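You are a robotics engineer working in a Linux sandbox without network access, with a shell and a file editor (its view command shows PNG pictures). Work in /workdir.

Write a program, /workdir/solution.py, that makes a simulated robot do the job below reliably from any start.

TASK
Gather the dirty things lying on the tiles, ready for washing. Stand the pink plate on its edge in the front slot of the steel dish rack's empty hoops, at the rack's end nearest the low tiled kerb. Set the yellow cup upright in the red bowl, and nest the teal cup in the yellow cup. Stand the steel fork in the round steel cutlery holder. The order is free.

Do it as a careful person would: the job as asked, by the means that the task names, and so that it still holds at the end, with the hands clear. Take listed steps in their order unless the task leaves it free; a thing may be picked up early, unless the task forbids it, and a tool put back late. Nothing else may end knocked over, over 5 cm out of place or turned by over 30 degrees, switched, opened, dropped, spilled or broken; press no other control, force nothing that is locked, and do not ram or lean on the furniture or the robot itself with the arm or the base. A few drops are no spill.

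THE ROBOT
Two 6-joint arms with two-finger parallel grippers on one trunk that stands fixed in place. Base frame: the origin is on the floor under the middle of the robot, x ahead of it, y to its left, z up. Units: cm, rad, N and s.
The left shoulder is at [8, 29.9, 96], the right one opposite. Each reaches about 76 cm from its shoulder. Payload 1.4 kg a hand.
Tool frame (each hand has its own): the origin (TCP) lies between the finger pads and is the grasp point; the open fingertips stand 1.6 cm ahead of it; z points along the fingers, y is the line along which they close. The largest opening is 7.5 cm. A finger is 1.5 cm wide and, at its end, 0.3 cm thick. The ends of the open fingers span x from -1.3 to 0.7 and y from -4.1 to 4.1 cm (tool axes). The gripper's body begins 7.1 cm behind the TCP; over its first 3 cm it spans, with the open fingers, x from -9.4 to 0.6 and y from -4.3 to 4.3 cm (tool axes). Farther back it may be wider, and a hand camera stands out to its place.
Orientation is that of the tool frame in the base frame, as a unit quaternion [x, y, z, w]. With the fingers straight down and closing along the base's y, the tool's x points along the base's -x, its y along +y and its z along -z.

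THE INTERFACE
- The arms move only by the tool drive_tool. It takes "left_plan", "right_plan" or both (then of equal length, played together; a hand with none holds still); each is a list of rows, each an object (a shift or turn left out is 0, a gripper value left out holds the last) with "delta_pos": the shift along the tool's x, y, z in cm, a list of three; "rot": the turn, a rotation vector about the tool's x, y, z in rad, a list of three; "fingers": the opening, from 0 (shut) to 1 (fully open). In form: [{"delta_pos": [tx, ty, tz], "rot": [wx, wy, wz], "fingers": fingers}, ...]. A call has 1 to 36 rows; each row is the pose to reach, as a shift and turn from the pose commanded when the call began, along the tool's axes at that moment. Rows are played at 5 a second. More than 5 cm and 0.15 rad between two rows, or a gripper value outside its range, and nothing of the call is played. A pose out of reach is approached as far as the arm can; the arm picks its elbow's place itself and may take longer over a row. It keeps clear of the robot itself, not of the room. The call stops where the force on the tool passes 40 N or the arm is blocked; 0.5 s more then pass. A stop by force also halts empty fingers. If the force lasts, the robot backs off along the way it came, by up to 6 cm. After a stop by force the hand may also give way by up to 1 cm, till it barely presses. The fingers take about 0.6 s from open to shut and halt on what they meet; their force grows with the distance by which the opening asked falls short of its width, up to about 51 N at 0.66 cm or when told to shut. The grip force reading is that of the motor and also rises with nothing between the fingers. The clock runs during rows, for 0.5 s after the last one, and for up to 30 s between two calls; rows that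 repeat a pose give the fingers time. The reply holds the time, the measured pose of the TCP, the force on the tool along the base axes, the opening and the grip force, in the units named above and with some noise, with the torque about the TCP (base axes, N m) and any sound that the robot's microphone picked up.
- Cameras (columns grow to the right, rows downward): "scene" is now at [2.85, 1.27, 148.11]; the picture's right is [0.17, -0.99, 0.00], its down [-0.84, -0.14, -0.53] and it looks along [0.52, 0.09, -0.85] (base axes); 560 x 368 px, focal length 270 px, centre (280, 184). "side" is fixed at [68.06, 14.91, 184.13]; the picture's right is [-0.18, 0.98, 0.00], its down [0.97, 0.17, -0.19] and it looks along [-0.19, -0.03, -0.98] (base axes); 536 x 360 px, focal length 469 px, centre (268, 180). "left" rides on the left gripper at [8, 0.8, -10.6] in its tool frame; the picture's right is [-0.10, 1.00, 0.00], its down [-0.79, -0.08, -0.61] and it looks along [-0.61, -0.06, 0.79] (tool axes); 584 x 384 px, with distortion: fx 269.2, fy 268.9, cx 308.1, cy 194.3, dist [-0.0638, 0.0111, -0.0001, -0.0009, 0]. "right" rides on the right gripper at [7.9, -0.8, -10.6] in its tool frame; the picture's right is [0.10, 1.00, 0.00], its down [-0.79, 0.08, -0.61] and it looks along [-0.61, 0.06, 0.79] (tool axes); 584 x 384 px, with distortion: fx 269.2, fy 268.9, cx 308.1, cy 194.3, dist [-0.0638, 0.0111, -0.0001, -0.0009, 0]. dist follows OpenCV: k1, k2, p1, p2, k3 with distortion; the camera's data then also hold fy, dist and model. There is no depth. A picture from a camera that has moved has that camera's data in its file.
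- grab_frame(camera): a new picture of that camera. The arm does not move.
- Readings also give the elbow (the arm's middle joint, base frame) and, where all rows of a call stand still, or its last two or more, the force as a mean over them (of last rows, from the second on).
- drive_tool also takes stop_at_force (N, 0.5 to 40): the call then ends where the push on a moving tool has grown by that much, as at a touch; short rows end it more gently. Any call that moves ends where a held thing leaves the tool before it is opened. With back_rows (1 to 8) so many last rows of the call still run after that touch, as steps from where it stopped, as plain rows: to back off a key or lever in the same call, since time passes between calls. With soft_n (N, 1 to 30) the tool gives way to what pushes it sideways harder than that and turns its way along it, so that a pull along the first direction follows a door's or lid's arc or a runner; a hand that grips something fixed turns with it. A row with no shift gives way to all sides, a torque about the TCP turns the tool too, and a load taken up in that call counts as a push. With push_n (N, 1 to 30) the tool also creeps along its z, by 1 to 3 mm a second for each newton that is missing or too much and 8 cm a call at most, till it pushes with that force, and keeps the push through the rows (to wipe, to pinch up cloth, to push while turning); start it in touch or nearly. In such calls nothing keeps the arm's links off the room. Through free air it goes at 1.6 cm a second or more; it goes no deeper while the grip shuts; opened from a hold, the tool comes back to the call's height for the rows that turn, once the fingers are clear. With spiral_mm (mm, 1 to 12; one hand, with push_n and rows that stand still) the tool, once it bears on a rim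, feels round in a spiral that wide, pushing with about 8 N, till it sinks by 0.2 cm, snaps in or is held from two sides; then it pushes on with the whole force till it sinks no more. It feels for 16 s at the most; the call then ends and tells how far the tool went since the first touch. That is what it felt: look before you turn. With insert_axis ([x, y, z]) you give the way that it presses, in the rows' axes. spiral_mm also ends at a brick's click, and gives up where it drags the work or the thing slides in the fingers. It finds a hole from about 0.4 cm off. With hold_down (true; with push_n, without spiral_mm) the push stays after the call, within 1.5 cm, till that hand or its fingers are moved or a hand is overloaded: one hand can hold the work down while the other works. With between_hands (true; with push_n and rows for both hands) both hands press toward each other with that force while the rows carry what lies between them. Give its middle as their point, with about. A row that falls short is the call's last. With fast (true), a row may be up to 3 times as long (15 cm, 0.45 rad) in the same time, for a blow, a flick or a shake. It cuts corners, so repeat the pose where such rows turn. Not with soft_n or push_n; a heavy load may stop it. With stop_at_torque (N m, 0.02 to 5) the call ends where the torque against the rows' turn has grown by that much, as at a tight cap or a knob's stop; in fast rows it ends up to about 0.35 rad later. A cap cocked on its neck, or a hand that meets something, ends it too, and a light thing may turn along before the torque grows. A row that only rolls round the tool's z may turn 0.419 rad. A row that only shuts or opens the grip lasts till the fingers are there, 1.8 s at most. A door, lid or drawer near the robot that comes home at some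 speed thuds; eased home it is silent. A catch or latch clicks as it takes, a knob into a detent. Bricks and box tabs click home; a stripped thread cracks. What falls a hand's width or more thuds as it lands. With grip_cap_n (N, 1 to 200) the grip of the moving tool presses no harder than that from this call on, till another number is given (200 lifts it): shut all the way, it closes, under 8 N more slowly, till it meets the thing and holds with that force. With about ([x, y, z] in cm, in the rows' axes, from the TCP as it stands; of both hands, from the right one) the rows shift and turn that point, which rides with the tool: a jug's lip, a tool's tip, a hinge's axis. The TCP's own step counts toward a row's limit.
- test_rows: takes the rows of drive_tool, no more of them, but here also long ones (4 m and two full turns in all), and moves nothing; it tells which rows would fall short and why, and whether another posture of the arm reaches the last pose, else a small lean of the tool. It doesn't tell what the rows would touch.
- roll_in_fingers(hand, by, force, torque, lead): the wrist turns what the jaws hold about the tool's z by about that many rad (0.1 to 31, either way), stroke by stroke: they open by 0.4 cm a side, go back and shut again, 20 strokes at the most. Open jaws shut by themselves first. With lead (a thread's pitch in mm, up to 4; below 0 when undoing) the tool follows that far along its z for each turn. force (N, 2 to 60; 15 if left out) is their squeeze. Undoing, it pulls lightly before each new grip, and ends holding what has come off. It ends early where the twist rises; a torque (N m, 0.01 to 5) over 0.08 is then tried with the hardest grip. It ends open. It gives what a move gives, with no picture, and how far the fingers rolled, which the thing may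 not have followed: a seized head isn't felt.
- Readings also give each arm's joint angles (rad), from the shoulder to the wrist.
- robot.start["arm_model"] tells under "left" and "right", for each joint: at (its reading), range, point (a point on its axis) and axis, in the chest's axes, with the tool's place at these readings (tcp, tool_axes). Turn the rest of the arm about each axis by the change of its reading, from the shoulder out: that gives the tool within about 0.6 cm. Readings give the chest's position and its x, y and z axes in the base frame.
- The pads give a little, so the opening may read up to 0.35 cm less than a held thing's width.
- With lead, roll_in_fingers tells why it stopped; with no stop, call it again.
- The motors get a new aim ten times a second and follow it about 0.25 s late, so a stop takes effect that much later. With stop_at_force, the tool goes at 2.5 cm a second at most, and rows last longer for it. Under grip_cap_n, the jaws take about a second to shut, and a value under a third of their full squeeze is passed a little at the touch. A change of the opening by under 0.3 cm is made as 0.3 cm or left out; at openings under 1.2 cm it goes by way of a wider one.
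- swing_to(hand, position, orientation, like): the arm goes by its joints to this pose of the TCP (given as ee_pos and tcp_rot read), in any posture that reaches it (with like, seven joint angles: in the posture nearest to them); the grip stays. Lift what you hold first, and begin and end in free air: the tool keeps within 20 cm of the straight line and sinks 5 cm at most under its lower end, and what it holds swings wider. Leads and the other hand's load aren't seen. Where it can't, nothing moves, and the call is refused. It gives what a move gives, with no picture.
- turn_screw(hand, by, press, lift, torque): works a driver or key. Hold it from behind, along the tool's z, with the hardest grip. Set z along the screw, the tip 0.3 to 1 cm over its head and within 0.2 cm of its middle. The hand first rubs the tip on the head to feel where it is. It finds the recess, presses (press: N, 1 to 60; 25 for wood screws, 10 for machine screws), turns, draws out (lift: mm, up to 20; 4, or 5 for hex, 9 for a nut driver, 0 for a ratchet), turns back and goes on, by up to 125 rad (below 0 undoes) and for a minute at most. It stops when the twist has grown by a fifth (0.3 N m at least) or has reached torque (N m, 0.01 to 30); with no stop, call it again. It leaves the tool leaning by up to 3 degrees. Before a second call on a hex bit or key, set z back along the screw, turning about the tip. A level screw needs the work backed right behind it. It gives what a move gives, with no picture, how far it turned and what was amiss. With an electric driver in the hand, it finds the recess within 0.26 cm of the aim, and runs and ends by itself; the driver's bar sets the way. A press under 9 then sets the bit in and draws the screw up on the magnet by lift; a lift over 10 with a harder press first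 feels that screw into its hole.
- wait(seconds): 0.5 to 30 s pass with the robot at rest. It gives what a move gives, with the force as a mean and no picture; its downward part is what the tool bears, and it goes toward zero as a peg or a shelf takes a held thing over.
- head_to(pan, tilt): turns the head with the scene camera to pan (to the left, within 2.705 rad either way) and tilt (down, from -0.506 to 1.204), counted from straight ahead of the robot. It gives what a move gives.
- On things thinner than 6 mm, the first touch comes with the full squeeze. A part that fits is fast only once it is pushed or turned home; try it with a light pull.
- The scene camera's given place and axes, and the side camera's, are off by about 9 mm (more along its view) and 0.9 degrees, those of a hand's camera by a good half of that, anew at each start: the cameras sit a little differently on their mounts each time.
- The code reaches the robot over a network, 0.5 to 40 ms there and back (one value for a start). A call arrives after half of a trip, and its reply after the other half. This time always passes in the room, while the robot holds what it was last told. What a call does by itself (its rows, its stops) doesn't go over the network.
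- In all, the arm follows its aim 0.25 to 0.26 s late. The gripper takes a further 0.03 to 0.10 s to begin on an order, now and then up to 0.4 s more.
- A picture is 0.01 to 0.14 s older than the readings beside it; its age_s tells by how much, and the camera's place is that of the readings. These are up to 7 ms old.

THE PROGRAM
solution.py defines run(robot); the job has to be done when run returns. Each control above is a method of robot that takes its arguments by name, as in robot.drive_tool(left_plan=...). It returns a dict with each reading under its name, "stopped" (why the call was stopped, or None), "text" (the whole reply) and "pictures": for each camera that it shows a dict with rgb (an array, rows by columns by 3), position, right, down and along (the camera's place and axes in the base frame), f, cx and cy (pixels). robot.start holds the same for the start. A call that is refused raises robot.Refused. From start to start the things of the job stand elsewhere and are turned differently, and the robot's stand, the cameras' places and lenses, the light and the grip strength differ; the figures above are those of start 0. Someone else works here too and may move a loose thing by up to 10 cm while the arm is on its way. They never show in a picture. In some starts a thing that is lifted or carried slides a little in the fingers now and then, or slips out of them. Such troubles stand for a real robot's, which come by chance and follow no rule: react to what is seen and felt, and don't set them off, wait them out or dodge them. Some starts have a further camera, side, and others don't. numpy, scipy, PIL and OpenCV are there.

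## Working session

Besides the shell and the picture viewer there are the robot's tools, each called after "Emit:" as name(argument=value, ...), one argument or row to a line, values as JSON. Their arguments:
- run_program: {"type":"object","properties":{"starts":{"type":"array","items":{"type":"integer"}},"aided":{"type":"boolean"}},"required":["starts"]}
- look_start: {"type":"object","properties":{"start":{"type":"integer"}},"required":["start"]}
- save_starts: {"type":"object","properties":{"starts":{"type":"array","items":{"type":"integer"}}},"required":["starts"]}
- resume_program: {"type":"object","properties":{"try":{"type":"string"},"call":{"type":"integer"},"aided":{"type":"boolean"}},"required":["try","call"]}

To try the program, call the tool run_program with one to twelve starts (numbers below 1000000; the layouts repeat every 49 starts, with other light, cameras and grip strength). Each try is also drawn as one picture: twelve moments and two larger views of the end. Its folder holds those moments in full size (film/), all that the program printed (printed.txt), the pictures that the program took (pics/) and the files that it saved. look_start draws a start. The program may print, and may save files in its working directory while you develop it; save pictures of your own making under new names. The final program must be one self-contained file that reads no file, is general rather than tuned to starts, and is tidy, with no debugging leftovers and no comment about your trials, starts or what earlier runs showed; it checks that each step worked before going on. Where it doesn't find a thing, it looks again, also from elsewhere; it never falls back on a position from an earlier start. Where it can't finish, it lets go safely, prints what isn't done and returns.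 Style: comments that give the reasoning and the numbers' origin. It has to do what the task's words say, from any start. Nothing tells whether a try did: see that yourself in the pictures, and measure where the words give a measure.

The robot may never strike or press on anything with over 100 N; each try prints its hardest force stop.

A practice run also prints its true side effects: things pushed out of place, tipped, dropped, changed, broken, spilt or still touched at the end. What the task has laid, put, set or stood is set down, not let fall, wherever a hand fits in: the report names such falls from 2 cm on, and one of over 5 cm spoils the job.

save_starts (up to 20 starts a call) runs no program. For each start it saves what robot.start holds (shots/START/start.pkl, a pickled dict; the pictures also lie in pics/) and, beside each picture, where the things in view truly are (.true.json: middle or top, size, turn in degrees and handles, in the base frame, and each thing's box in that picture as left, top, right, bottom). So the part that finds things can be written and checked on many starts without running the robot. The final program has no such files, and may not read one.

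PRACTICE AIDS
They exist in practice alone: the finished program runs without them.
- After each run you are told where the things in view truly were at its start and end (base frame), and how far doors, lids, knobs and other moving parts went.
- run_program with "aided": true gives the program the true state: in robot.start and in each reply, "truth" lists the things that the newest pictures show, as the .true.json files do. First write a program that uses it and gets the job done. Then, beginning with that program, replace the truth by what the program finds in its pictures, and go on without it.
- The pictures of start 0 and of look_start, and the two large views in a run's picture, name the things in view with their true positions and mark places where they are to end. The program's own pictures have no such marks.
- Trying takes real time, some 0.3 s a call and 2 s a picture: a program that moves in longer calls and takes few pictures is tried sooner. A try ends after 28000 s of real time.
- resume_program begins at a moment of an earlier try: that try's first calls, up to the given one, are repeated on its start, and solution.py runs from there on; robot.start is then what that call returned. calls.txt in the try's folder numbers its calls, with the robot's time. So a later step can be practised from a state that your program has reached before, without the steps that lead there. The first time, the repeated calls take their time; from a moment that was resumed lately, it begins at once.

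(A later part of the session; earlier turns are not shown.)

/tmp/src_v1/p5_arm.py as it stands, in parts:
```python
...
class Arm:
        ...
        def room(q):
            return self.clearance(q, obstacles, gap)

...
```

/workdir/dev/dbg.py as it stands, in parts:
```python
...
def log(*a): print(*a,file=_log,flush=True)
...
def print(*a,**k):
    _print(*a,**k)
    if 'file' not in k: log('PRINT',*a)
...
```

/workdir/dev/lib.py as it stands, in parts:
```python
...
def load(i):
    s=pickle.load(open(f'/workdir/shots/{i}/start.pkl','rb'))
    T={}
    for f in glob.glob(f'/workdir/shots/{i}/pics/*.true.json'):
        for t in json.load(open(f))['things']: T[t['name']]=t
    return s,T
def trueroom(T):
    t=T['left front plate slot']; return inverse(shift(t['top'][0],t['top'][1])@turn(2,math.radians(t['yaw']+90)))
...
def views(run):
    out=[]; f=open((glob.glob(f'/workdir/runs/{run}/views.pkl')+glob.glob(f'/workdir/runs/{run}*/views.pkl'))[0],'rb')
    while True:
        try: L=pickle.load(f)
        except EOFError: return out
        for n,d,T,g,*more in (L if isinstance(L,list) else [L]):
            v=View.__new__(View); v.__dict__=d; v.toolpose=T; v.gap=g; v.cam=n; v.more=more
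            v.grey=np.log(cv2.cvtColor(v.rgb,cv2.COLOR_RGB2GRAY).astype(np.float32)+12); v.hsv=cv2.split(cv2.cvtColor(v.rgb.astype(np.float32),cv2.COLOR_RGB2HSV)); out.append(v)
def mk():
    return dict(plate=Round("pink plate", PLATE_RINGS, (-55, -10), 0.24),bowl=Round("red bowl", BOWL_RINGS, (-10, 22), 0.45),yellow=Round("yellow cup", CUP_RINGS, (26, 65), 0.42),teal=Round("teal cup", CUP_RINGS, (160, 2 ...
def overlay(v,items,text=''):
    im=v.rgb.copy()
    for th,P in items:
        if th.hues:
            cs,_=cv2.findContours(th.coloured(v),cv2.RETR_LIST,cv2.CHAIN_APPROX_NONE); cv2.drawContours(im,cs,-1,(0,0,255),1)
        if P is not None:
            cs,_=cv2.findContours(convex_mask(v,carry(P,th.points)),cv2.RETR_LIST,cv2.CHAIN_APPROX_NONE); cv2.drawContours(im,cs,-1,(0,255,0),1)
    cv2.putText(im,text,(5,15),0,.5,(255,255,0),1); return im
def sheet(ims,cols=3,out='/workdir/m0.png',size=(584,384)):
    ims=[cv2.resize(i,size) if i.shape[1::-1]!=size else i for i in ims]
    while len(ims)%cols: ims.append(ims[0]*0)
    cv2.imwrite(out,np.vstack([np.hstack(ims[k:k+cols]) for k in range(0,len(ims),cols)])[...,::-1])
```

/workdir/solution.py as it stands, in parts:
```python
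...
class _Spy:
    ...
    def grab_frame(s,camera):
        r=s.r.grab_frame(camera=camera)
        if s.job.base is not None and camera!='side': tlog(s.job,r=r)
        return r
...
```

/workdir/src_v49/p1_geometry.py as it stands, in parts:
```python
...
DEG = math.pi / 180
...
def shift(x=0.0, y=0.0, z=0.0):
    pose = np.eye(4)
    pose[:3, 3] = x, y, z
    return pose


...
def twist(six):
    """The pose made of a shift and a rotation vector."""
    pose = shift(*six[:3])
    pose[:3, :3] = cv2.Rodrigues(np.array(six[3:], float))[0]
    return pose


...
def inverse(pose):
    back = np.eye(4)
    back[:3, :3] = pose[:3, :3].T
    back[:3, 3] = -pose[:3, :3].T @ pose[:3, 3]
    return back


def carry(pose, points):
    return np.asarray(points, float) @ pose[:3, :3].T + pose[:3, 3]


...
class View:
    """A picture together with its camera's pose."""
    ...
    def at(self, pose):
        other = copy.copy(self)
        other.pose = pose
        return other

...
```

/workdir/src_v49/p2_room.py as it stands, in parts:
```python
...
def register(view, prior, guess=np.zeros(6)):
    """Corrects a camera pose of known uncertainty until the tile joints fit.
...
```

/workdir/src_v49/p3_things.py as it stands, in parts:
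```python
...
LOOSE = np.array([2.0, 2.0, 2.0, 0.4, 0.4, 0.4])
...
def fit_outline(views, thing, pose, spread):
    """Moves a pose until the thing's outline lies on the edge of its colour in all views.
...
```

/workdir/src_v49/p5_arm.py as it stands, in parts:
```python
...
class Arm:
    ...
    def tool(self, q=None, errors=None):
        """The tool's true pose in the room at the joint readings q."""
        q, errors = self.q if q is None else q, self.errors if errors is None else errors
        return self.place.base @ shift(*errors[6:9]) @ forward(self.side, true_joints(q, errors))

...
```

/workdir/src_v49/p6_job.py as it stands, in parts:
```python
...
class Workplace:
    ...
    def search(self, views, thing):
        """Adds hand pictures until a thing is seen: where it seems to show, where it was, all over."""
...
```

```bash
cd /workdir/dev; cat lib.py | head -60; cat > t_thr2.py <<'E'
from lib import *
import re,pickle
rows=[]
for f in sorted(glob.glob('../runs/*/log.txt')):
    run=f.split('/')[2]
    if int(run[:3])<26: continue
    L=open(f).read().split('\n'); V=None
    for i,l in enumerate(L):
        if 'TRUE pink plate' in l and 'IN HAND' in l:
            c=np.fromstring(re.search(r'\[(.*?)\]',l).group(1),sep=' ')
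            j=i
            while 'look ' not in L[j]: j+=1
            k=int(L[j].split()[1]); arm=L[j].split()[2]
            fin=[(np.fromstring(re.search(r'\[(.*?)\]',x).group(1),sep=' '),int(re.search(r'tilt (\d+)',x).group(1))) for x in L[j:] if 'TRUE pink plate' in x and 'IN HAND' not in x and 'tilt None' not in x]
            if fin and fin[0][0][2]>93 and c[2]>100:
                V=V or views(run); v=V[k]
                rows.append(dict(run=run,arm=arm,true=c,fin=fin[0],view={kk:vv for kk,vv in v.__dict__.items() if kk not in('hsv','grey')}))
pickle.dump(rows,open('thr.pkl','wb')); print(len(rows)); print(rows[0]['view'].keys())
E
OMP_NUM_THREADS=1 timeout 500 python3 t_thr2.py
```

```text
import sys,pickle,glob,json,time,os
sys.path.insert(0,'/workdir/dev')
for f in sorted(glob.glob('/workdir/'+os.environ.get('SRC','src')+'/p[0-9]*.py')): exec(compile(open(f).read(),f,'exec'))
np.set_printoptions(precision=2,suppress=True,linewidth=170)
def load(i):
    s=pickle.load(open(f'/workdir/shots/{i}/start.pkl','rb'))
    T={}
    for f in glob.glob(f'/workdir/shots/{i}/pics/*.true.json'):
        for t in json.load(open(f))['things']: T[t['name']]=t
    return s,T
def trueroom(T):
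    t=T['left front plate slot']; return inverse(shift(t['top'][0],t['top'][1])@turn(2,math.radians(t['yaw']+90)))
_C=None
def regview(i,cam='scene'):
    global _C
    if _C is None: _C=pickle.load(open('/workdir/dev/cams.pkl','rb'))
    s,T=load(i); c=_C[(i,cam)]; G=shift(*c.t); G[:3,:3]=c.R
    return View(s['pictures'][cam]).at(G)
def views(run):
    out=[]; f=open((glob.glob(f'/workdir/runs/{run}/views.pkl')+glob.glob(f'/workdir/runs/{run}*/views.pkl'))[0],'rb')
    while True:
        try: L=pickle.load(f)
        except EOFError: return out
        for n,d,T,g,*more in (L if isinstance(L,list) else [L]):
            v=View.__new__(View); v.__dict__=d; v.toolpose=T; v.gap=g; v.cam=n; v.more=more
            v.grey=np.log(cv2.cvtColor(v.rgb,cv2.COLOR_RGB2GRAY).astype(np.float32)+12); v.hsv=cv2.split(cv2.cvtColor(v.rgb.astype(np.float32),cv2.COLOR_RGB2HSV)); out.append(v)
def mk():
    return dict(plate=Round("pink plate", PLATE_RINGS, (-55, -10), 0.24),bowl=Round("red bowl", BOWL_RINGS, (-10, 22), 0.45),yellow=Round("yellow cup", CUP_RINGS, (26, 65), 0.42),teal=Round("teal cup", CUP_RINGS, (160, 205), 0.28))
def overlay(v,items,text=''):
    im=v.rgb.copy()
    for th,P in items:
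        if th.hues:
            cs,_=cv2.findContours(th.coloured(v),cv2.RETR_LIST,cv2.CHAIN_APPROX_NONE); cv2.drawContours(im,cs,-1,(0,0,255),1)
        if P is not None:
            cs,_=cv2.findContours(convex_mask(v,carry(P,th.points)),cv2.RETR_LIST,cv2.CHAIN_APPROX_NONE); cv2.drawContours(im,cs,-1,(0,255,0),1)
    cv2.putText(im,text,(5,15),0,.5,(255,255,0),1); return im
def sheet(ims,cols=3,out='/workdir/m0.png',size=(584,384)):
    ims=[cv2.resize(i,size) if i.shape[1::-1]!=size else i for i in ims]
    while len(ims)%cols: ims.append(ims[0]*0)
    cv2.imwrite(out,np.vstack([np.hstack(ims[k:k+cols]) for k in range(0,len(ims),cols)])[...,::-1])
71
dict_keys(['rgb', 'pose', 'focal', 'centre', 'distortion', 'toolpose', 'gap', 'cam', 'more'])
```

```bash
cd /workdir/dev; cat > t_thr3.py <<'E'
from lib import *
R=pickle.load(open('thr.pkl','rb')); plate=mk()['plate']
def mkv(d):
    v=View.__new__(View); v.__dict__=dict(d); v.grey=np.log(cv2.cvtColor(v.rgb,cv2.COLOR_RGB2GRAY).astype(np.float32)+12); v.hsv=cv2.split(cv2.cvtColor(v.rgb.astype(np.float32),cv2.COLOR_RGB2HSV)); return v
out=[];ims=[]
for r in R:
    v=mkv(r['view']); n,held,T=v.more[1][r['arm']=='right']
    pose=T@held; p0=pose
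    for _ in range(4): pose,share=fit_outline([v],plate,pose,LOOSE/2)
    b=-0.3-r['fin'][0][1]; ty=r['true'][1]+b
    side=np.sign(T[1,0])
    out.append((r['arm'],side,carry(pose,plate.middle)[1]-ty,carry(p0,plate.middle)[1]-ty,r['fin'][1],r['fin'][0][2],share,r['run'],overlay(v,[(plate,pose)],r['run'])))
out.sort(key=lambda o:o[:3])
for o in out: print(o[0],int(o[1]),'fit %.2f nominal %.2f'%o[2:4],'final tilt',o[4],'z',o[5],'share %.2f'%o[6],o[7])
for a in('left','right'):
  for s in(1,-1):
    x=np.array([o[2:4] for o in out if o[:2]==(a,s)])
    if len(x): print(a,s,len(x),x.mean(0),x.std(0))
sheet([o[-1] for o in sorted(out,key=lambda o:-o[2])[:6]])
E
OMP_NUM_THREADS=1 timeout 500 python3 t_thr3.py
```

```text
left -1 fit -0.10 nominal -0.17 final tilt 73 z 94.5 share 0.60 029_start99
left -1 fit -0.08 nominal -0.29 final tilt 70 z 94.5 share 0.53 037_start207
left -1 fit -0.07 nominal 0.08 final tilt 101 z 95.4 share 0.44 040_start303
left -1 fit -0.04 nominal -0.01 final tilt 91 z 95.2 share 0.57 050_start382
left -1 fit -0.02 nominal -0.07 final tilt 73 z 94.6 share 0.59 030_start168
left -1 fit -0.01 nominal 0.01 final tilt 70 z 94.4 share 0.62 030_start171
left -1 fit 0.05 nominal 0.12 final tilt 70 z 94.4 share 0.53 030_start170
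left -1 fit 0.14 nominal 0.36 final tilt 69 z 94.4 share 0.57 033_start202
left -1 fit 0.23 nominal -0.08 final tilt 70 z 94.4 share 0.54 040_start298
left -1 fit 0.25 nominal 0.54 final tilt 91 z 95.2 share 0.58 050_start382
left -1 fit 0.28 nominal 0.32 final tilt 70 z 94.4 share 0.59 040_start300
left -1 fit 0.29 nominal 0.37 final tilt 69 z 94.4 share 0.47 026_start15
left -1 fit 0.47 nominal -0.28 final tilt 72 z 94.5 share 0.54 033_start186
left -1 fit 0.48 nominal 0.26 final tilt 69 z 94.4 share 0.50 029_start107
left -1 fit 0.48 nominal 0.33 final tilt 70 z 94.4 share 0.46 030_start158
left -1 fit 0.51 nominal 0.04 final tilt 69 z 94.4 share 0.48 033_start205
left -1 fit 0.51 nominal 0.23 final tilt 70 z 94.4 share 0.56 030_start173
left -1 fit 0.52 nominal 0.57 final tilt 70 z 94.4 share 0.60 037_start200
left -1 fit 0.56 nominal 0.52 final tilt 70 z 94.5 share 0.52 029_start104
left -1 fit 0.69 nominal 0.58 final tilt 69 z 94.4 share 0.49 033_start211
left 1 fit -0.24 nominal -0.50 final tilt 90 z 95.1 share 0.60 037_start203
left 1 fit -0.24 nominal 0.27 final tilt 73 z 94.7 share 0.63 040_start322
left 1 fit -0.18 nominal 0.05 final tilt 73 z 94.7 share 0.59 040_start327
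left 1 fit -0.13 nominal 0.10 final tilt 70 z 94.4 share 0.61 026_start17
left 1 fit -0.06 nominal -0.25 final tilt 69 z 94.4 share 0.64 030_start167
left 1 fit -0.02 nominal 0.18 final tilt 69 z 94.4 share 0.62 030_start172
left 1 fit 0.02 nominal 0.15 final tilt 69 z 94.4 share 0.59 029_start111
left 1 fit 0.03 nominal 0.34 final tilt 70 z 94.4 share 0.53 026_start115
left 1 fit 0.03 nominal 0.38 final tilt 69 z 94.4 share 0.64 030_start172
left 1 fit 0.04 nominal -0.37 final tilt 69 z 94.4 share 0.56 033_start261
left 1 fit 0.06 nominal 0.29 final tilt 69 z 94.4 share 0.56 026_start16
left 1 fit 0.06 nominal 0.81 final tilt 71 z 94.5 share 0.66 029_start117
left 1 fit 0.09 nominal 0.07 final tilt 70 z 94.4 share 0.63 026_start17
left 1 fit 0.12 nominal 0.25 final tilt 93 z 95.1 share 0.60 037_start209
left 1 fit 0.12 nominal 0.44 final tilt 69 z 94.4 share 0.64 037_start208
left 1 fit 0.15 nominal 0.33 final tilt 102 z 95.1 share 0.57 040_start200
left 1 fit 0.21 nominal -0.01 final tilt 70 z 94.6 share 0.54 040_start210
left 1 fit 0.22 nominal 0.63 final tilt 73 z 94.5 share 0.59 029_start116
left 1 fit 0.23 nominal 0.49 final tilt 70 z 94.4 share 0.62 030_start154
left 1 fit 0.24 nominal 0.43 final tilt 69 z 94.5 share 0.60 029_start108
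left 1 fit 0.24 nominal -0.06 final tilt 73 z 94.5 share 0.56 030_start161
left 1 fit 0.25 nominal 0.81 final tilt 69 z 94.5 share 0.53 029_start120
left 1 fit 0.25 nominal 0.73 final tilt 69 z 94.4 share 0.59 029_start111
left 1 fit 0.28 nominal 1.01 final tilt 95 z 95.3 share 0.47 037_start210
left 1 fit 0.29 nominal 0.70 final tilt 69 z 94.5 share 0.64 030_start151
left 1 fit 0.43 nominal -0.18 final tilt 70 z 94.4 share 0.56 029_start103
left 1 fit 0.43 nominal 0.03 final tilt 72 z 94.5 share 0.58 029_start110
left 1 fit 0.43 nominal 0.30 final tilt 70 z 94.4 share 0.59 030_start147
left 1 fit 0.44 nominal 0.56 final tilt 69 z 94.4 share 0.63 050_start356
left 1 fit 0.46 nominal 0.77 final tilt 69 z 94.5 share 0.54 037_start204
left 1 fit 0.49 nominal 0.65 final tilt 69 z 94.4 share 0.62 037_start199
left 1 fit 0.50 nominal 0.24 final tilt 69 z 94.4 share 0.54 030_start155
left 1 fit 0.51 nominal 0.82 final tilt 69 z 94.4 share 0.61 033_start213
left 1 fit 0.63 nominal 0.38 final tilt 70 z 94.5 share 0.49 033_start196
left 1 fit 0.84 nominal 0.49 final tilt 71 z 94.6 share 0.53 033_start209
left 1 fit 0.96 nominal 1.04 final tilt 69 z 94.5 share 0.51 029_start101
right -1 fit -0.42 nominal -0.33 final tilt 92 z 95.2 share 0.56 033_start181
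right -1 fit -0.32 nominal -0.27 final tilt 92 z 95.2 share 0.54 032_start181
right -1 fit -0.28 nominal -0.05 final tilt 69 z 94.4 share 0.59 026_start83
right -1 fit -0.22 nominal -0.14 final tilt 70 z 94.4 share 0.52 033_start279
right -1 fit -0.22 nominal -0.30 final tilt 90 z 95.1 share 0.56 037_start181
right -1 fit -0.19 nominal -0.29 final tilt 70 z 94.4 share 0.57 037_start232
right -1 fit -0.16 nominal -0.01 final tilt 91 z 95.1 share 0.56 037_start230
right -1 fit -0.08 nominal 0.10 final tilt 70 z 94.6 share 0.59 032_start183
right -1 fit -0.02 nominal 0.06 final tilt 70 z 94.4 share 0.51 037_start227
right -1 fit 0.01 nominal 0.13 final tilt 95 z 95.2 share 0.53 040_start296
right -1 fit 0.11 nominal -0.16 final tilt 90 z 95.1 share 0.57 026_start34
right -1 fit 0.11 nominal -0.66 final tilt 70 z 94.4 share 0.56 033_start198
right -1 fit 0.11 nominal -0.17 final tilt 70 z 94.5 share 0.60 033_start230
right -1 fit 0.15 nominal 0.02 final tilt 70 z 94.4 share 0.56 033_start198
right -1 fit 0.48 nominal 0.00 final tilt 70 z 94.4 share 0.56 029_start100
left 1 36 [0.23 0.34] [0.27 0.37]
left -1 20 [0.26 0.17] [0.25 0.27]
right -1 15 [-0.06 -0.14] [0.22 0.2 ]
```

View /workdir/m0.png

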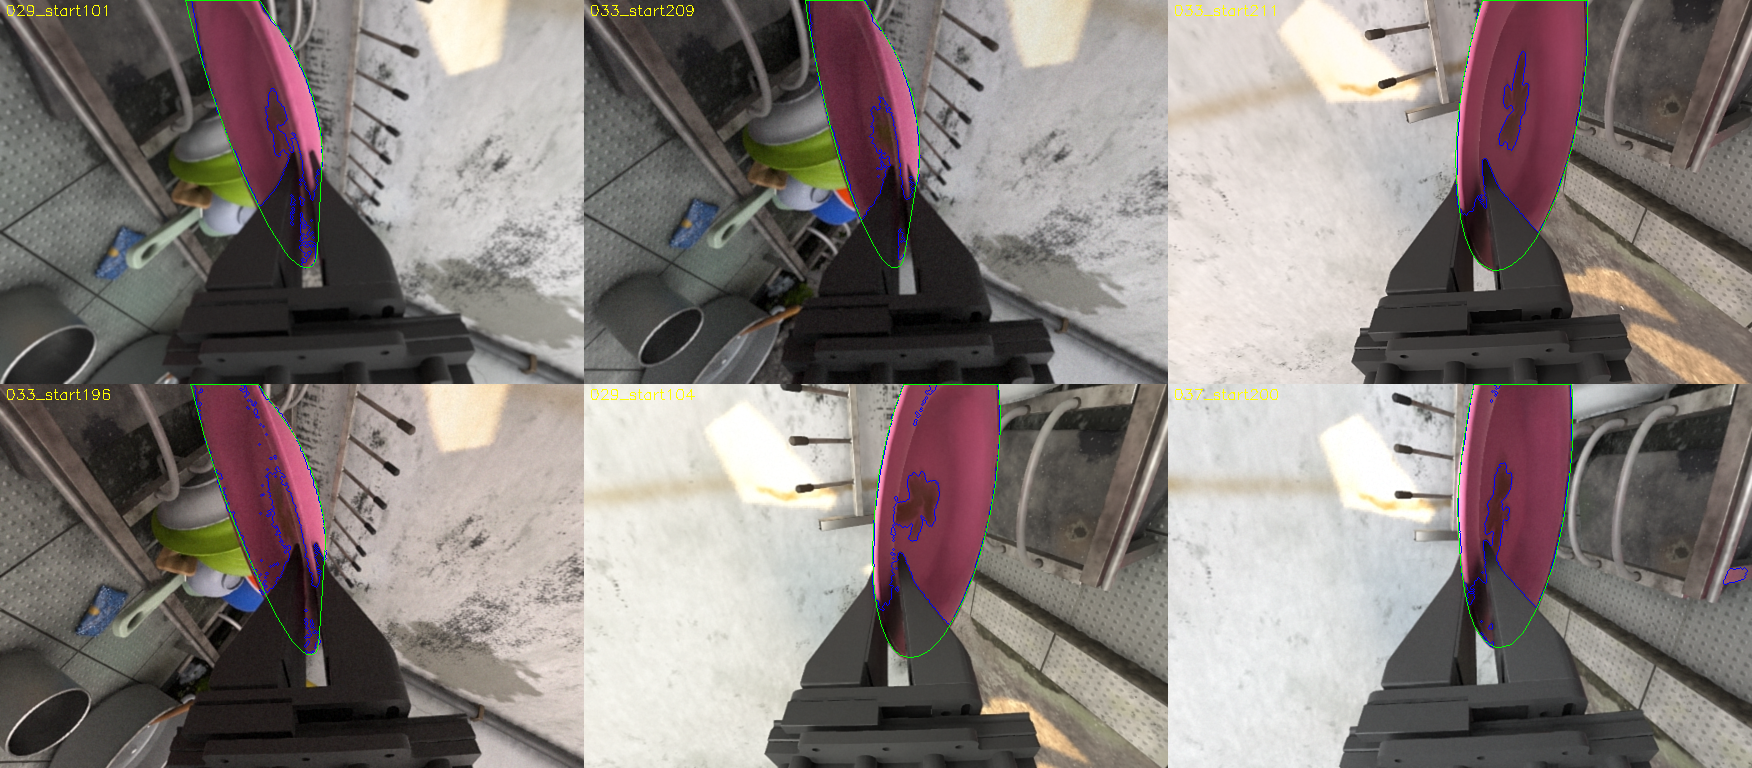

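```bash
cd /workdir; cat > dev/probe.py <<'E'


def run(robot):
    import pickle
    out={'start':{k:v for k,v in robot.start.items() if k!='pictures'}}
    for c in ('left','right','scene','side'):
        try: out[c]=robot.grab_frame(camera=c)
        except Exception as e: pass
    pickle.dump(out,open('probe.pkl','wb'))
E
cp dev/probe.py solution.py
```

```text
(no output)
```

Emit:
resume_program(
  try="049_start356",
  call=99,
  aided=true,
)

```text
start 356: the program ran to its end; ended at 197 s after 4 calls; force stops 0; side effects: dirty plate is still touched; picture: runs/051_start356/film.png
truly, at the start (base frame, cm): pink plate middle [49.6, 22.7, 76.7], turned 36.0 degrees; left front plate slot top [76.1, 34.3, 84.5], turned -52.0 degrees; yellow cup middle [65.0, 8.7, 79.0], turned -52.0 degrees; dirty bowl top [32.0, 8.5, 76.0], turned -38.0 degrees; teal cup middle [52.1, -2.5, 79.0], turned -35.0 degrees; dirty cup top [65.0, 8.7, 75.6], turned -52.0 degrees; fork middle [51.1, -13.6, 76.1], turned -54.0 degrees; spoon holder top [72.9, -11.6, 75.4], turned -163.0 degrees; red bowl middle [32.0, 8.5, 78.2], turned -38.0 degrees; steel spoon holder middle [72.9, -11.6, 80.8], turned -163.0 degrees; flat grinding stone middle [78.3, 39.1, 76.5], turned -52.0 degrees
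truly, at the end (base frame, cm): pink plate middle [74.0, 33.5, 106.9], turned -65.0 degrees; left front plate slot top [76.1, 34.3, 84.5], turned -52.0 degrees; yellow cup middle [31.4, 8.7, 80.0], turned 154.0 degrees; dirty bowl top [32.0, 8.5, 76.0], turned -38.0 degrees; teal cup middle [31.4, 8.7, 84.5], turned -1.0 degrees; dirty cup top [31.4, 8.7, 76.6], turned 154.0 degrees; fork middle [51.1, -13.6, 76.1], turned -54.0 degrees; spoon holder top [72.9, -11.6, 75.4], turned -163.0 degrees; green plate middle [87.9, 27.0, 90.6], turned 41.0 degrees; green bowl middle [90.6, 24.4, 93.5], turned 41.0 degrees; small white plate middle [86.9, 28.2, 89.1], turned 42.0 degrees; small white bowl middle [91.8, 14.1, 92.6], turned 49.0 degrees; wooden spatula middle [91.1, 23.8, 84.6], turned -139.0 degrees; flat grinding stone middle [78.3, 39.1, 76.5], turned -52.0 degrees; mint green pan middle [90.5, 13.8, 88.8], turned -169.0 degrees; orange plate middle [102.0, 19.7, 94.9], turned 45.0 degrees
```

Emit:
resume_program(
  try="049_start356",
  call=103,
  aided=true,
)

```text
start 356: the program ran to its end; ended at 204 s after 4 calls; force stops 0; side effects: dirty plate is still touched; picture: runs/052_start356/film.png
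truly, at the start (base frame, cm): pink plate middle [49.6, 22.7, 76.7], turned 36.0 degrees; left front plate slot top [76.1, 34.3, 84.5], turned -52.0 degrees; yellow cup middle [65.0, 8.7, 79.0], turned -52.0 degrees; dirty bowl top [32.0, 8.5, 76.0], turned -38.0 degrees; teal cup middle [52.1, -2.5, 79.0], turned -35.0 degrees; dirty cup top [65.0, 8.7, 75.6], turned -52.0 degrees; fork middle [51.1, -13.6, 76.1], turned -54.0 degrees; spoon holder top [72.9, -11.6, 75.4], turned -163.0 degrees; red bowl middle [32.0, 8.5, 78.2], turned -38.0 degrees; steel spoon holder middle [72.9, -11.6, 80.8], turned -163.0 degrees; flat grinding stone middle [78.3, 39.1, 76.5], turned -52.0 degrees
truly, at the end (base frame, cm): pink plate middle [74.1, 31.2, 101.7], turned -80.0 degrees; left front plate slot top [76.1, 34.3, 84.5], turned -52.0 degrees; yellow cup middle [31.4, 8.7, 80.0], turned 154.0 degrees; dirty bowl top [32.0, 8.5, 76.0], turned -38.0 degrees; teal cup middle [31.4, 8.7, 84.5], turned -1.0 degrees; dirty cup top [31.4, 8.7, 76.6], turned 154.0 degrees; fork middle [51.1, -13.6, 76.1], turned -54.0 degrees; spoon holder top [72.9, -11.6, 75.4], turned -163.0 degrees; small white plate middle [86.9, 28.2, 89.1], turned 42.0 degrees; green plate middle [87.9, 27.0, 90.6], turned 41.0 degrees; green bowl middle [90.6, 24.4, 93.5], turned 41.0 degrees; flat grinding stone middle [78.3, 39.1, 76.5], turned -52.0 degrees; small white bowl middle [91.8, 14.1, 92.6], turned 49.0 degrees; wooden spatula middle [91.1, 23.8, 84.6], turned -139.0 degrees; mint green pan middle [90.5, 13.8, 88.8], turned -169.0 degrees; orange plate middle [102.0, 19.7, 94.9], turned 45.0 degrees
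```

Emit:
resume_program(
  try="049_start356",
  call=105,
  aided=true,
)

```text
start 356: the program ran to its end; ended at 207 s after 4 calls; force stops 0; side effects: dirty plate is still touched; picture: runs/053_start356/film.png
truly, at the start (base frame, cm): pink plate middle [49.6, 22.7, 76.7], turned 36.0 degrees; left front plate slot top [76.1, 34.3, 84.5], turned -52.0 degrees; yellow cup middle [65.0, 8.7, 79.0], turned -52.0 degrees; dirty bowl top [32.0, 8.5, 76.0], turned -38.0 degrees; teal cup middle [52.1, -2.5, 79.0], turned -35.0 degrees; dirty cup top [65.0, 8.7, 75.6], turned -52.0 degrees; fork middle [51.1, -13.6, 76.1], turned -54.0 degrees; spoon holder top [72.9, -11.6, 75.4], turned -163.0 degrees; red bowl middle [32.0, 8.5, 78.2], turned -38.0 degrees; steel spoon holder middle [72.9, -11.6, 80.8], turned -163.0 degrees; flat grinding stone middle [78.3, 39.1, 76.5], turned -52.0 degrees
truly, at the end (base frame, cm): pink plate middle [75.1, 31.9, 97.3], turned -80.0 degrees; left front plate slot top [76.1, 34.3, 84.5], turned -52.0 degrees; yellow cup middle [31.4, 8.7, 80.0], turned 154.0 degrees; dirty bowl top [32.0, 8.5, 76.0], turned -38.0 degrees; teal cup middle [31.4, 8.7, 84.5], turned -1.0 degrees; dirty cup top [31.4, 8.7, 76.6], turned 154.0 degrees; fork middle [51.1, -13.6, 76.1], turned -54.0 degrees; spoon holder top [72.9, -11.6, 75.4], turned -163.0 degrees; small white plate middle [86.9, 28.2, 89.1], turned 42.0 degrees; green plate middle [87.9, 27.0, 90.5], turned 41.0 degrees; green bowl middle [90.6, 24.4, 93.5], turned 41.0 degrees; flat grinding stone middle [78.3, 39.1, 76.5], turned -52.0 degrees; wooden spatula middle [91.1, 23.8, 84.6], turned -139.0 degrees; small white bowl middle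 [91.8, 14.1, 92.6], turned 49.0 degrees; mint green pan middle [90.5, 13.8, 88.8], turned -169.0 degrees; orange plate middle [102.0, 19.7, 94.9], turned 45.0 degrees
```

Emit:
resume_program(
  try="049_start356",
  call=107,
  aided=true,
)

```text
start 356: the program ran to its end; ended at 209 s after 4 calls; force stops 0; side effects: pink cup was pushed out of place; orange plate was pushed out of place; dirty plate is still touched; picture: runs/054_start356/film.png
truly, at the start (base frame, cm): pink plate middle [49.6, 22.7, 76.7], turned 36.0 degrees; left front plate slot top [76.1, 34.3, 84.5], turned -52.0 degrees; yellow cup middle [65.0, 8.7, 79.0], turned -52.0 degrees; dirty bowl top [32.0, 8.5, 76.0], turned -38.0 degrees; teal cup middle [52.1, -2.5, 79.0], turned -35.0 degrees; dirty cup top [65.0, 8.7, 75.6], turned -52.0 degrees; fork middle [51.1, -13.6, 76.1], turned -54.0 degrees; spoon holder top [72.9, -11.6, 75.4], turned -163.0 degrees; red bowl middle [32.0, 8.5, 78.2], turned -38.0 degrees; steel spoon holder middle [72.9, -11.6, 80.8], turned -163.0 degrees; flat grinding stone middle [78.3, 39.1, 76.5], turned -52.0 degrees
truly, at the end (base frame, cm): pink plate middle [75.7, 33.3, 95.3], turned -80.0 degrees; left front plate slot top [76.1, 34.3, 84.5], turned -52.0 degrees; yellow cup middle [31.4, 8.7, 80.0], turned 154.0 degrees; dirty bowl top [32.0, 8.5, 76.0], turned -38.0 degrees; teal cup middle [31.4, 8.7, 84.5], turned -1.0 degrees; dirty cup top [31.4, 8.7, 76.6], turned 154.0 degrees; fork middle [51.1, -13.6, 76.1], turned -54.0 degrees; spoon holder top [72.9, -11.6, 75.4], turned -163.0 degrees; small white plate middle [87.0, 28.2, 89.1], turned 43.0 degrees; green plate middle [88.1, 27.0, 90.6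], turned 42.0 degrees; green bowl middle [90.9, 24.4, 93.5], turned 42.0 degrees; flat grinding stone middle [78.3, 39.1, 76.5], turned -52.0 degrees; wooden spatula middle [91.2, 23.9, 84.6], turned -138.0 degrees; small white bowl middle [91.8, 14.1, 92.6], turned 49.0 degrees; mint green pan middle [90.5, 13.8, 88.8], turned -169.0 degrees; orange plate middle [102.3, 20.0, 94.7], turned 46.0 degrees
```

```bash
cd /workdir/dev; cat > t_probe.py <<'E'
from lib import *
for run in sys.argv[1:]:
    o=pickle.load(open(glob.glob(f'../runs/{run}*/probe.pkl')[0],'rb'))
    T={t['name']:t for c in('left','right','scene','side') if c in o for t in o[c].get('truth',[])}
    if 'left front plate slot' in T: room=trueroom(T)
    print(run,o['start']['t'],'gap',o['start']['left_finger_gap'],o['start']['left_force'],o['start']['left_torque'])
    for n,t in T.items():
        if n in('pink plate','small white plate','green plate','green bowl','orange plate','pink cup','blue bowl'):
            print('  ',n,carry(room,t['centre']),'tilt',t.get('tilt'),'yaw',t['yaw']+round(math.atan2(room[1,0],room[0,0])/DEG),t.get('size'))
    P=shift(*o['start']['left_ee_pos']); P[:3,:3]=Rotation.from_quat(o['start']['left_tcp_rot']).as_matrix(); print((room@P)[:3])
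print(T['pink plate'])
E
python3 t_probe.py 051 052 053 054
```

```text
051 197.3 gap 0.24 [2.2, -1.3, 0.2] [-0.1, 0.16, 0.01]
   pink plate [ -2.15   0.66 106.9 ] tilt 135 yaw -103.0 [21.4, 20.9, 3.5]
   green plate [  4.8  -13.02  90.6 ] tilt 82 yaw 3.0 [21.4, 21.4, 3.5]
   green bowl [  5.33 -16.73  93.5 ] tilt 112 yaw 3.0 [16.9, 16.9, 6.9]
   small white plate [  4.75 -11.46  89.1 ] tilt 74 yaw 4.0 [17.4, 17.4, 3.4]
   orange plate [ 11.42 -27.45  94.9 ] tilt 141 yaw 7.0 [22.0, 22.0, 3.8]
[[  0.19   0.45   0.87 -12.  ]
 [  0.92   0.22  -0.32   3.65]
 [ -0.33   0.87  -0.37 114.92]]
052 203.9 gap 0.24 [7.6, 0.0, 2.1] [-0.01, 0.18, 0.04]
   pink plate [ -3.48  -1.21 101.7 ] tilt 125 yaw -118.0 [21.4, 20.9, 3.5]
   small white plate [  4.75 -11.46  89.1 ] tilt 74 yaw 4.0 [17.4, 17.4, 3.4]
   green plate [  4.8  -13.02  90.6 ] tilt 82 yaw 3.0 [21.4, 21.4, 3.5]
   green bowl [  5.33 -16.73  93.5 ] tilt 112 yaw 3.0 [16.9, 16.9, 6.9]
   orange plate [ 11.42 -27.45  94.9 ] tilt 141 yaw 7.0 [22.0, 22.0, 3.8]
[[  0.41   0.63   0.66 -10.59]
 [  0.75   0.17  -0.64   5.5 ]
 [ -0.51   0.76  -0.41 110.51]]
053 206.6 gap 0.24 [1.3, 0.0, 0.8] [-0.04, 0.09, 0.02]
   pink plate [-2.27 -1.28 97.3 ] tilt 125 yaw -118.0 [21.4, 20.9, 3.5]
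   small white plate [  4.75 -11.46  89.1 ] tilt 74 yaw 4.0 [17.4, 17.4, 3.4]
   green plate [  4.8  -13.02  90.5 ] tilt 82 yaw 3.0 [21.4, 21.4, 3.5]
   green bowl [  5.33 -16.73  93.5 ] tilt 112 yaw 3.0 [16.9, 16.9, 6.9]
   orange plate [ 11.42 -27.45  94.9 ] tilt 141 yaw 7.0 [22.0, 22.0, 3.8]
[[  0.41   0.63   0.66  -9.37]
 [  0.75   0.18  -0.64   5.38]
 [ -0.52   0.76  -0.4  105.96]]
054 209.0 gap 0.24 [-9.3, 0.9, 1.7] [-0.07, 0.16, -0.1]
   pink plate [-0.93 -0.54 95.3 ] tilt 126 yaw -118.0 [21.4, 20.9, 3.5]
   small white plate [  4.83 -11.52  89.1 ] tilt 74 yaw 5.0 [17.4, 17.4, 3.4]
   green plate [  4.96 -13.14  90.6 ] tilt 82 yaw 4.0 [21.4, 21.4, 3.5]
   green bowl [  5.57 -16.91  93.5 ] tilt 113 yaw 4.0 [16.9, 16.9, 6.9]
   orange plate [ 11.84 -27.4   94.7 ] tilt 140 yaw 8.0 [22.0, 22.0, 3.8]
[[  0.41   0.62   0.67  -8.45]
 [  0.76   0.18  -0.63   5.72]
 [ -0.51   0.77  -0.39 103.69]]
{'name': 'pink plate', 'centre': [75.7, 33.3, 95.3], 'size': [21.4, 20.9, 3.5], 'yaw': -80.0, 'tilt': 126, 'foot_top_z': [82.2, 108.3]}
```

```bash
cd /workdir/dev; cat > t_thr4.py <<'E'
from lib import *
plate=mk()['plate']
o=pickle.load(open(glob.glob('../runs/051*/probe.pkl')[0],'rb'))
T={t['name']:t for c in('left','right','scene','side') if c in o for t in o[c].get('truth',[])}
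room=trueroom(T); true=carry(room,T['pink plate']['centre'])
v0=views('050_start356')[20]; n,held,tool=v0.more[1][0]
v=View(o['left']['pictures']['left']).at(v0.pose)
x,_,ag=register(v,np.diag([.4]*3+[.5*DEG]*3)**2); print(x,ag)
v=v.at(v.pose@twist(x)); tool=v.pose@inverse(v0.pose)@tool
print('true',true,'in tool',carry(inverse(tool),true))
pose=tool@held; ims=[]
for k in range(24):
    pose,share=fit_outline([v],plate,pose,LOOSE/2)
    if k in(0,1,2,3,5,7,11,15,23): print(k,carry(pose,plate.middle)-true,carry(inverse(tool)@pose,plate.middle),pose[:3,2],'%.2f'%share)
    if k in(3,23): ims.append(overlay(v,[(plate,pose)],str(k)))
d={k:x for k,x in v.__dict__.items() if k not in('hsv','grey')}; d['more']=[None,[(n,held,tool)]]; d['gap']=0.24
R=[r for r in pickle.load(open('thr.pkl','rb')) if r['run']!='051']; R.append(dict(run='051',arm='left',true=true,fin=(np.array([0,-0.3,95]),90),view=d)); pickle.dump(R,open('thr.pkl','wb'))
sheet(ims,2,size=(876,576))
E
OMP_NUM_THREADS=1 python3 t_thr4.py
```

```text
[-0.01  0.18  0.34 -0.   -0.    0.  ] 13
true [ -2.15   0.66 106.9 ] in tool [ 1.14 -1.61 11.38]
0 [-3.17  0.05  1.49] [ 0.14 -1.87  8.03] [-0.67  0.15 -0.73] 0.21
1 [-2.11  1.14  1.44] [ 1.38 -1.23  8.62] [-0.67 -0.07 -0.74] 0.33
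2 [-1.53  1.35  1.05] [ 1.8  -1.25  9.21] [-0.68 -0.1  -0.73] 0.39
3 [-1.17  1.47  0.79] [ 2.06 -1.28  9.59] [-0.69 -0.12 -0.71] 0.38
5 [-0.71  1.26  0.52] [ 2.04 -1.32 10.16] [-0.7  -0.12 -0.7 ] 0.40
7 [-0.43  0.88  0.43] [ 1.75 -1.31 10.56] [-0.7  -0.11 -0.71] 0.41
11 [-0.28  0.71  0.38] [ 1.64 -1.31 10.76] [-0.7  -0.1  -0.71] 0.41
15 [-0.03  0.47  0.26] [ 1.5  -1.33 11.09] [-0.7 -0.1 -0.7] 0.42
23 [0.08 0.32 0.22] [ 1.39 -1.33 11.25] [-0.7  -0.09 -0.7 ] 0.43
```

View /workdir/m0.png

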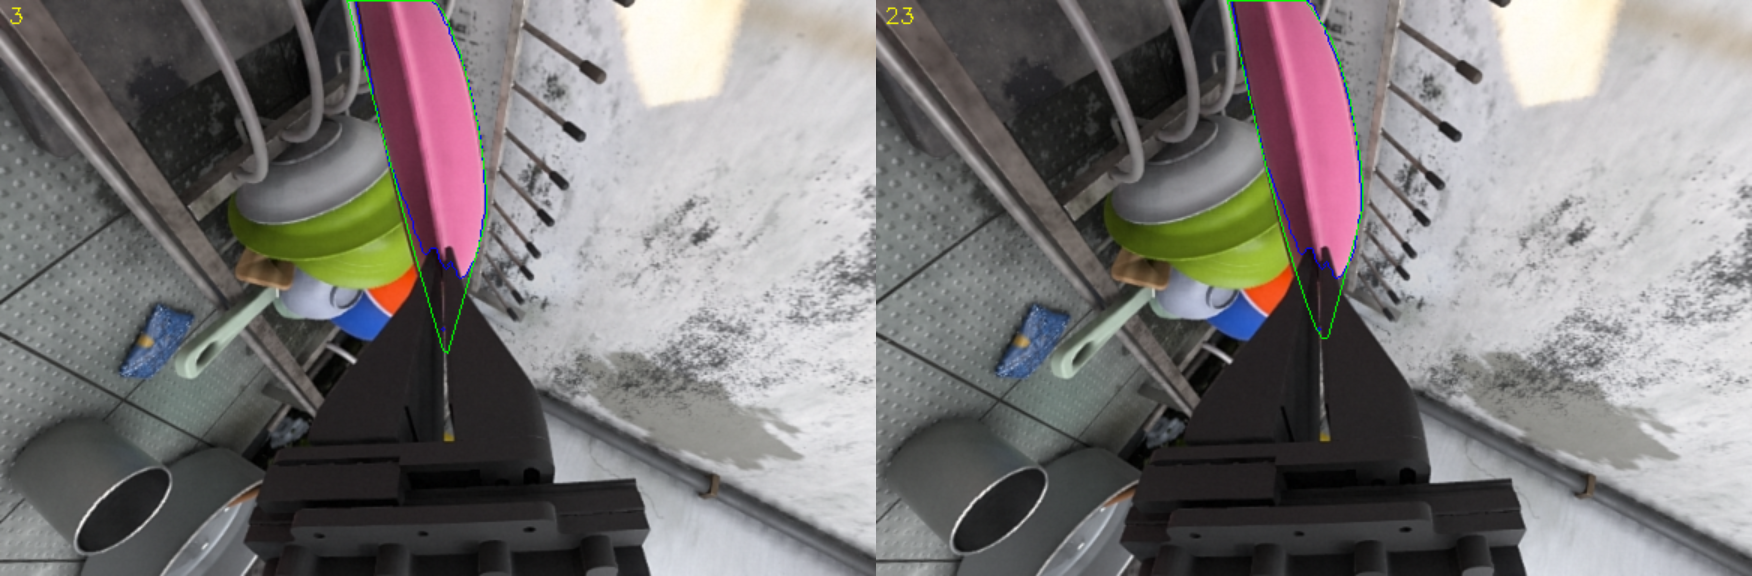

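```bash
cd /workdir/dev; cat > t_thr5.py <<'E'
from lib import *
from multiprocessing import Pool
R=pickle.load(open('thr.pkl','rb')); plate=mk()['plate']
def mkv(d):
    v=View.__new__(View); v.__dict__=dict(d); v.grey=np.log(cv2.cvtColor(v.rgb,cv2.COLOR_RGB2GRAY).astype(np.float32)+12); v.hsv=cv2.split(cv2.cvtColor(v.rgb.astype(np.float32),cv2.COLOR_RGB2HSV)); return v
K=(1,2,4,8,12,24)
def one(r):
    v=mkv(r['view']); n,held,T=v.more[1][r['arm']=='right']
    f,tilt=r['fin']; true=r['true']+(1.25-f[0] if tilt<74 else 0 if r['run']=='051' else np.nan,-0.3-f[1],0)
    E=[]
    for sp in(LOOSE/2,LOOSE):
        pose=T@held
        for k in range(1,25):
            pose,share=fit_outline([v],plate,pose,sp)
            if k in K: E.append([*(carry(pose,plate.middle)-true),share])
    return E
if __name__=='__main__':
    t=time.time(); E=np.array(Pool(os.cpu_count()).map(one,R)); print(time.time()-t,os.cpu_count())
    for j,name in enumerate([(s,k) for s in('half','full') for k in K]):
        print(name,'mean',np.nanmean(E[:,j],0),'sd',np.nanstd(E[:,j],0),'max',np.nanmax(abs(E[:,j]),0),'minshare %.2f'%E[:,j,3].min())
    for r,e in zip(R,E):
        if r['view']['gap']<0.6: print(r['run'],r['view']['gap'],e[2],e[5],e[9],e[11])
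E
OMP_NUM_THREADS=1 timeout 560 python3 t_thr5.py
```

```text
17.283915996551514 2
('half', 1) mean [-0.09  0.15  0.2   0.55] sd [0.49 0.31 0.31 0.07] max [3.17 0.92 1.49 0.67] minshare 0.21
('half', 2) mean [-0.01  0.18  0.16  0.56] sd [0.4  0.31 0.31 0.06] max [2.11 1.14 1.44 0.66] minshare 0.33
('half', 4) mean [0.04 0.19 0.12 0.56] sd [0.35 0.32 0.28 0.05] max [1.35 1.47 0.79 0.66] minshare 0.38
('half', 8) mean [0.06 0.19 0.1  0.56] sd [0.32 0.28 0.26 0.05] max [1.36 0.97 0.61 0.66] minshare 0.41
('half', 12) mean [0.06 0.2  0.1  0.56] sd [0.32 0.28 0.26 0.05] max [1.39 0.98 0.6  0.66] minshare 0.41
('half', 24) mean [0.07 0.19 0.09 0.57] sd [0.31 0.28 0.26 0.05] max [1.23 1.01 0.6  0.64] minshare 0.43
('full', 1) mean [0.02 0.19 0.13 0.56] sd [0.35 0.29 0.28 0.05] max [1.45 1.1  1.03 0.68] minshare 0.38
('full', 2) mean [0.06 0.19 0.1  0.56] sd [0.31 0.28 0.26 0.05] max [1.31 0.98 0.61 0.66] minshare 0.41
('full', 4) mean [0.07 0.19 0.09 0.57] sd [0.3  0.28 0.26 0.05] max [1.27 0.93 0.61 0.67] minshare 0.42
('full', 8) mean [0.08 0.19 0.08 0.57] sd [0.33 0.28 0.26 0.05] max [1.42 0.95 0.6  0.67] minshare 0.41
('full', 12) mean [0.08 0.19 0.08 0.57] sd [0.32 0.28 0.26 0.05] max [1.36 0.93 0.61 0.67] minshare 0.42
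('full', 24) mean [0.08 0.19 0.08 0.57] sd [0.32 0.27 0.26 0.05] max [1.39 0.92 0.61 0.67] minshare 0.42
026_start115 0.47 [-0.06  0.03  0.22  0.53] [-0.05  0.02  0.22  0.52] [-0.07  0.04  0.22  0.51] [-0.05  0.    0.21  0.52]
026_start16 0.59 [0.07 0.06 0.32 0.56] [ 0.15 -0.02  0.27  0.57] [ 0.14 -0.01  0.28  0.59] [0.14 0.01 0.28 0.52]
026_start17 0.54 [-0.17  0.09  0.12  0.63] [-0.16  0.07  0.12  0.64] [-0.15  0.06  0.12  0.63] [-0.15  0.08  0.12  0.63]
026_start17 0.45 [-0.1  -0.13  0.22  0.61] [-0.12 -0.09  0.23  0.61] [-0.11 -0.12  0.22  0.6 ] [-0.12 -0.12  0.23  0.6 ]
026_start34 0.58 [  nan  0.11 -0.45  0.57] [  nan  0.18 -0.49  0.58] [  nan  0.14 -0.47  0.58] [  nan  0.17 -0.49  0.58]
029_start100 0.54 [-0.2   0.48  0.59  0.56] [-0.21  0.5   0.59  0.53] [-0.19  0.51  0.58  0.54] [-0.19  0.52  0.58  0.53]
029_start103 0.56 [-0.3   0.43  0.46  0.56] [-0.29  0.42  0.46  0.56] [-0.27  0.37  0.45  0.56] [-0.25  0.36  0.45  0.57]
029_start111 0.59 [0.06 0.25 0.09 0.59] [0.04 0.29 0.1  0.59] [0.06 0.26 0.09 0.6 ] [0.07 0.25 0.08 0.6 ]
029_start111 0.51 [0.12 0.02 0.06 0.59] [0.13 0.01 0.06 0.6 ] [0.13 0.01 0.06 0.59] [0.12 0.02 0.06 0.59]
029_start117 0.47 [-0.12  0.06  0.24  0.66] [-0.1   0.04  0.23  0.64] [-0.08  0.02  0.23  0.67] [-0.06 -0.    0.22  0.67]
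029_start120 0.44 [0.04 0.25 0.15 0.53] [0.03 0.21 0.16 0.54] [0.12 0.11 0.12 0.56] [0.11 0.11 0.12 0.53]
029_start99 0.59 [ 0.16 -0.1   0.26  0.6 ] [ 0.1  -0.12  0.3   0.6 ] [ 0.17 -0.07  0.27  0.6 ] [ 0.14 -0.15  0.27  0.61]
030_start155 0.58 [-0.16  0.5   0.22  0.54] [-0.15  0.48  0.22  0.52] [-0.12  0.45  0.21  0.52] [-0.11  0.44  0.2   0.53]
030_start161 0.54 [-0.05  0.24  0.12  0.56] [-0.04  0.22  0.11  0.56] [-0.08  0.24  0.15  0.57] [-0.1   0.25  0.16  0.56]
030_start171 0.57 [ 0.19 -0.01  0.22  0.62] [0.2  0.02 0.22 0.6 ] [ 0.14 -0.02  0.24  0.59] [0.21 0.04 0.22 0.6 ]
032_start181 0.49 [  nan -0.32 -0.19  0.54] [  nan -0.27 -0.22  0.54] [  nan -0.28 -0.22  0.53] [  nan -0.24 -0.24  0.56]
033_start181 0.3 [  nan -0.42 -0.01  0.56] [  nan -0.29 -0.11  0.56] [  nan -0.32 -0.11  0.54] [  nan -0.29 -0.12  0.57]
033_start196 0.58 [-0.33  0.63  0.37  0.49] [-0.35  0.67  0.36  0.52] [-0.33  0.61  0.36  0.5 ] [-0.34  0.64  0.36  0.49]
033_start198 0.55 [-0.53  0.11  0.46  0.56] [-0.57  0.09  0.47  0.58] [-0.59  0.08  0.48  0.57] [-0.54  0.14  0.46  0.58]
033_start198 0.38 [0.19 0.15 0.09 0.56] [0.26 0.18 0.06 0.56] [0.28 0.18 0.05 0.57] [0.25 0.17 0.05 0.57]
033_start202 0.5 [ 0.28  0.14 -0.09  0.57] [ 0.3   0.16 -0.1   0.57] [ 0.29  0.14 -0.1   0.58] [ 0.31  0.17 -0.11  0.57]
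033_start209 0.45 [-0.46  0.84  0.43  0.53] [-0.4   0.77  0.41  0.53] [-0.22  0.61  0.31  0.56] [-0.24  0.62  0.32  0.54]
037_start181 0.53 [  nan -0.22 -0.41  0.56] [  nan -0.3  -0.37  0.54] [  nan -0.24 -0.41  0.54] [  nan -0.25 -0.41  0.54]
037_start207 0.44 [ 0.01 -0.08  0.42  0.53] [ 0.05 -0.06  0.4   0.53] [ 0.12 -0.    0.37  0.56] [0.13 0.   0.37 0.56]
037_start210 0.34 [ nan 0.28 0.68 0.47] [ nan 0.09 0.31 0.5 ] [  nan -0.09  0.05  0.5 ] [  nan -0.09  0.07  0.51]
037_start230 0.48 [  nan -0.16 -0.34  0.56] [  nan -0.16 -0.34  0.57] [  nan -0.17 -0.33  0.57] [  nan -0.1  -0.34  0.57]
040_start210 0.55 [0.05 0.21 0.34 0.54] [0.06 0.2  0.33 0.56] [0.05 0.2  0.33 0.54] [0.04 0.22 0.34 0.54]
040_start296 0.49 [ nan 0.01 0.65 0.53] [ nan 0.18 0.57 0.57] [ nan 0.17 0.58 0.58] [ nan 0.18 0.57 0.58]
040_start303 0.31 [  nan -0.07  0.38  0.44] [  nan  0.49 -0.16  0.5 ] [  nan  0.49 -0.16  0.5 ] [  nan  0.5  -0.17  0.5 ]
050_start382 0.53 [ nan 0.25 0.1  0.58] [ nan 0.25 0.09 0.58] [ nan 0.26 0.09 0.59] [ nan 0.28 0.07 0.59]
050_start382 0.4 [  nan -0.04 -0.01  0.57] [  nan -0.05 -0.    0.57] [  nan -0.04 -0.02  0.57] [  nan -0.05 -0.    0.57]
051 0.24 [-1.17  1.47  0.79  0.38] [0.08 0.32 0.22 0.43] [-0.17  0.63  0.32  0.41] [-0.    0.48  0.25  0.42]
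```

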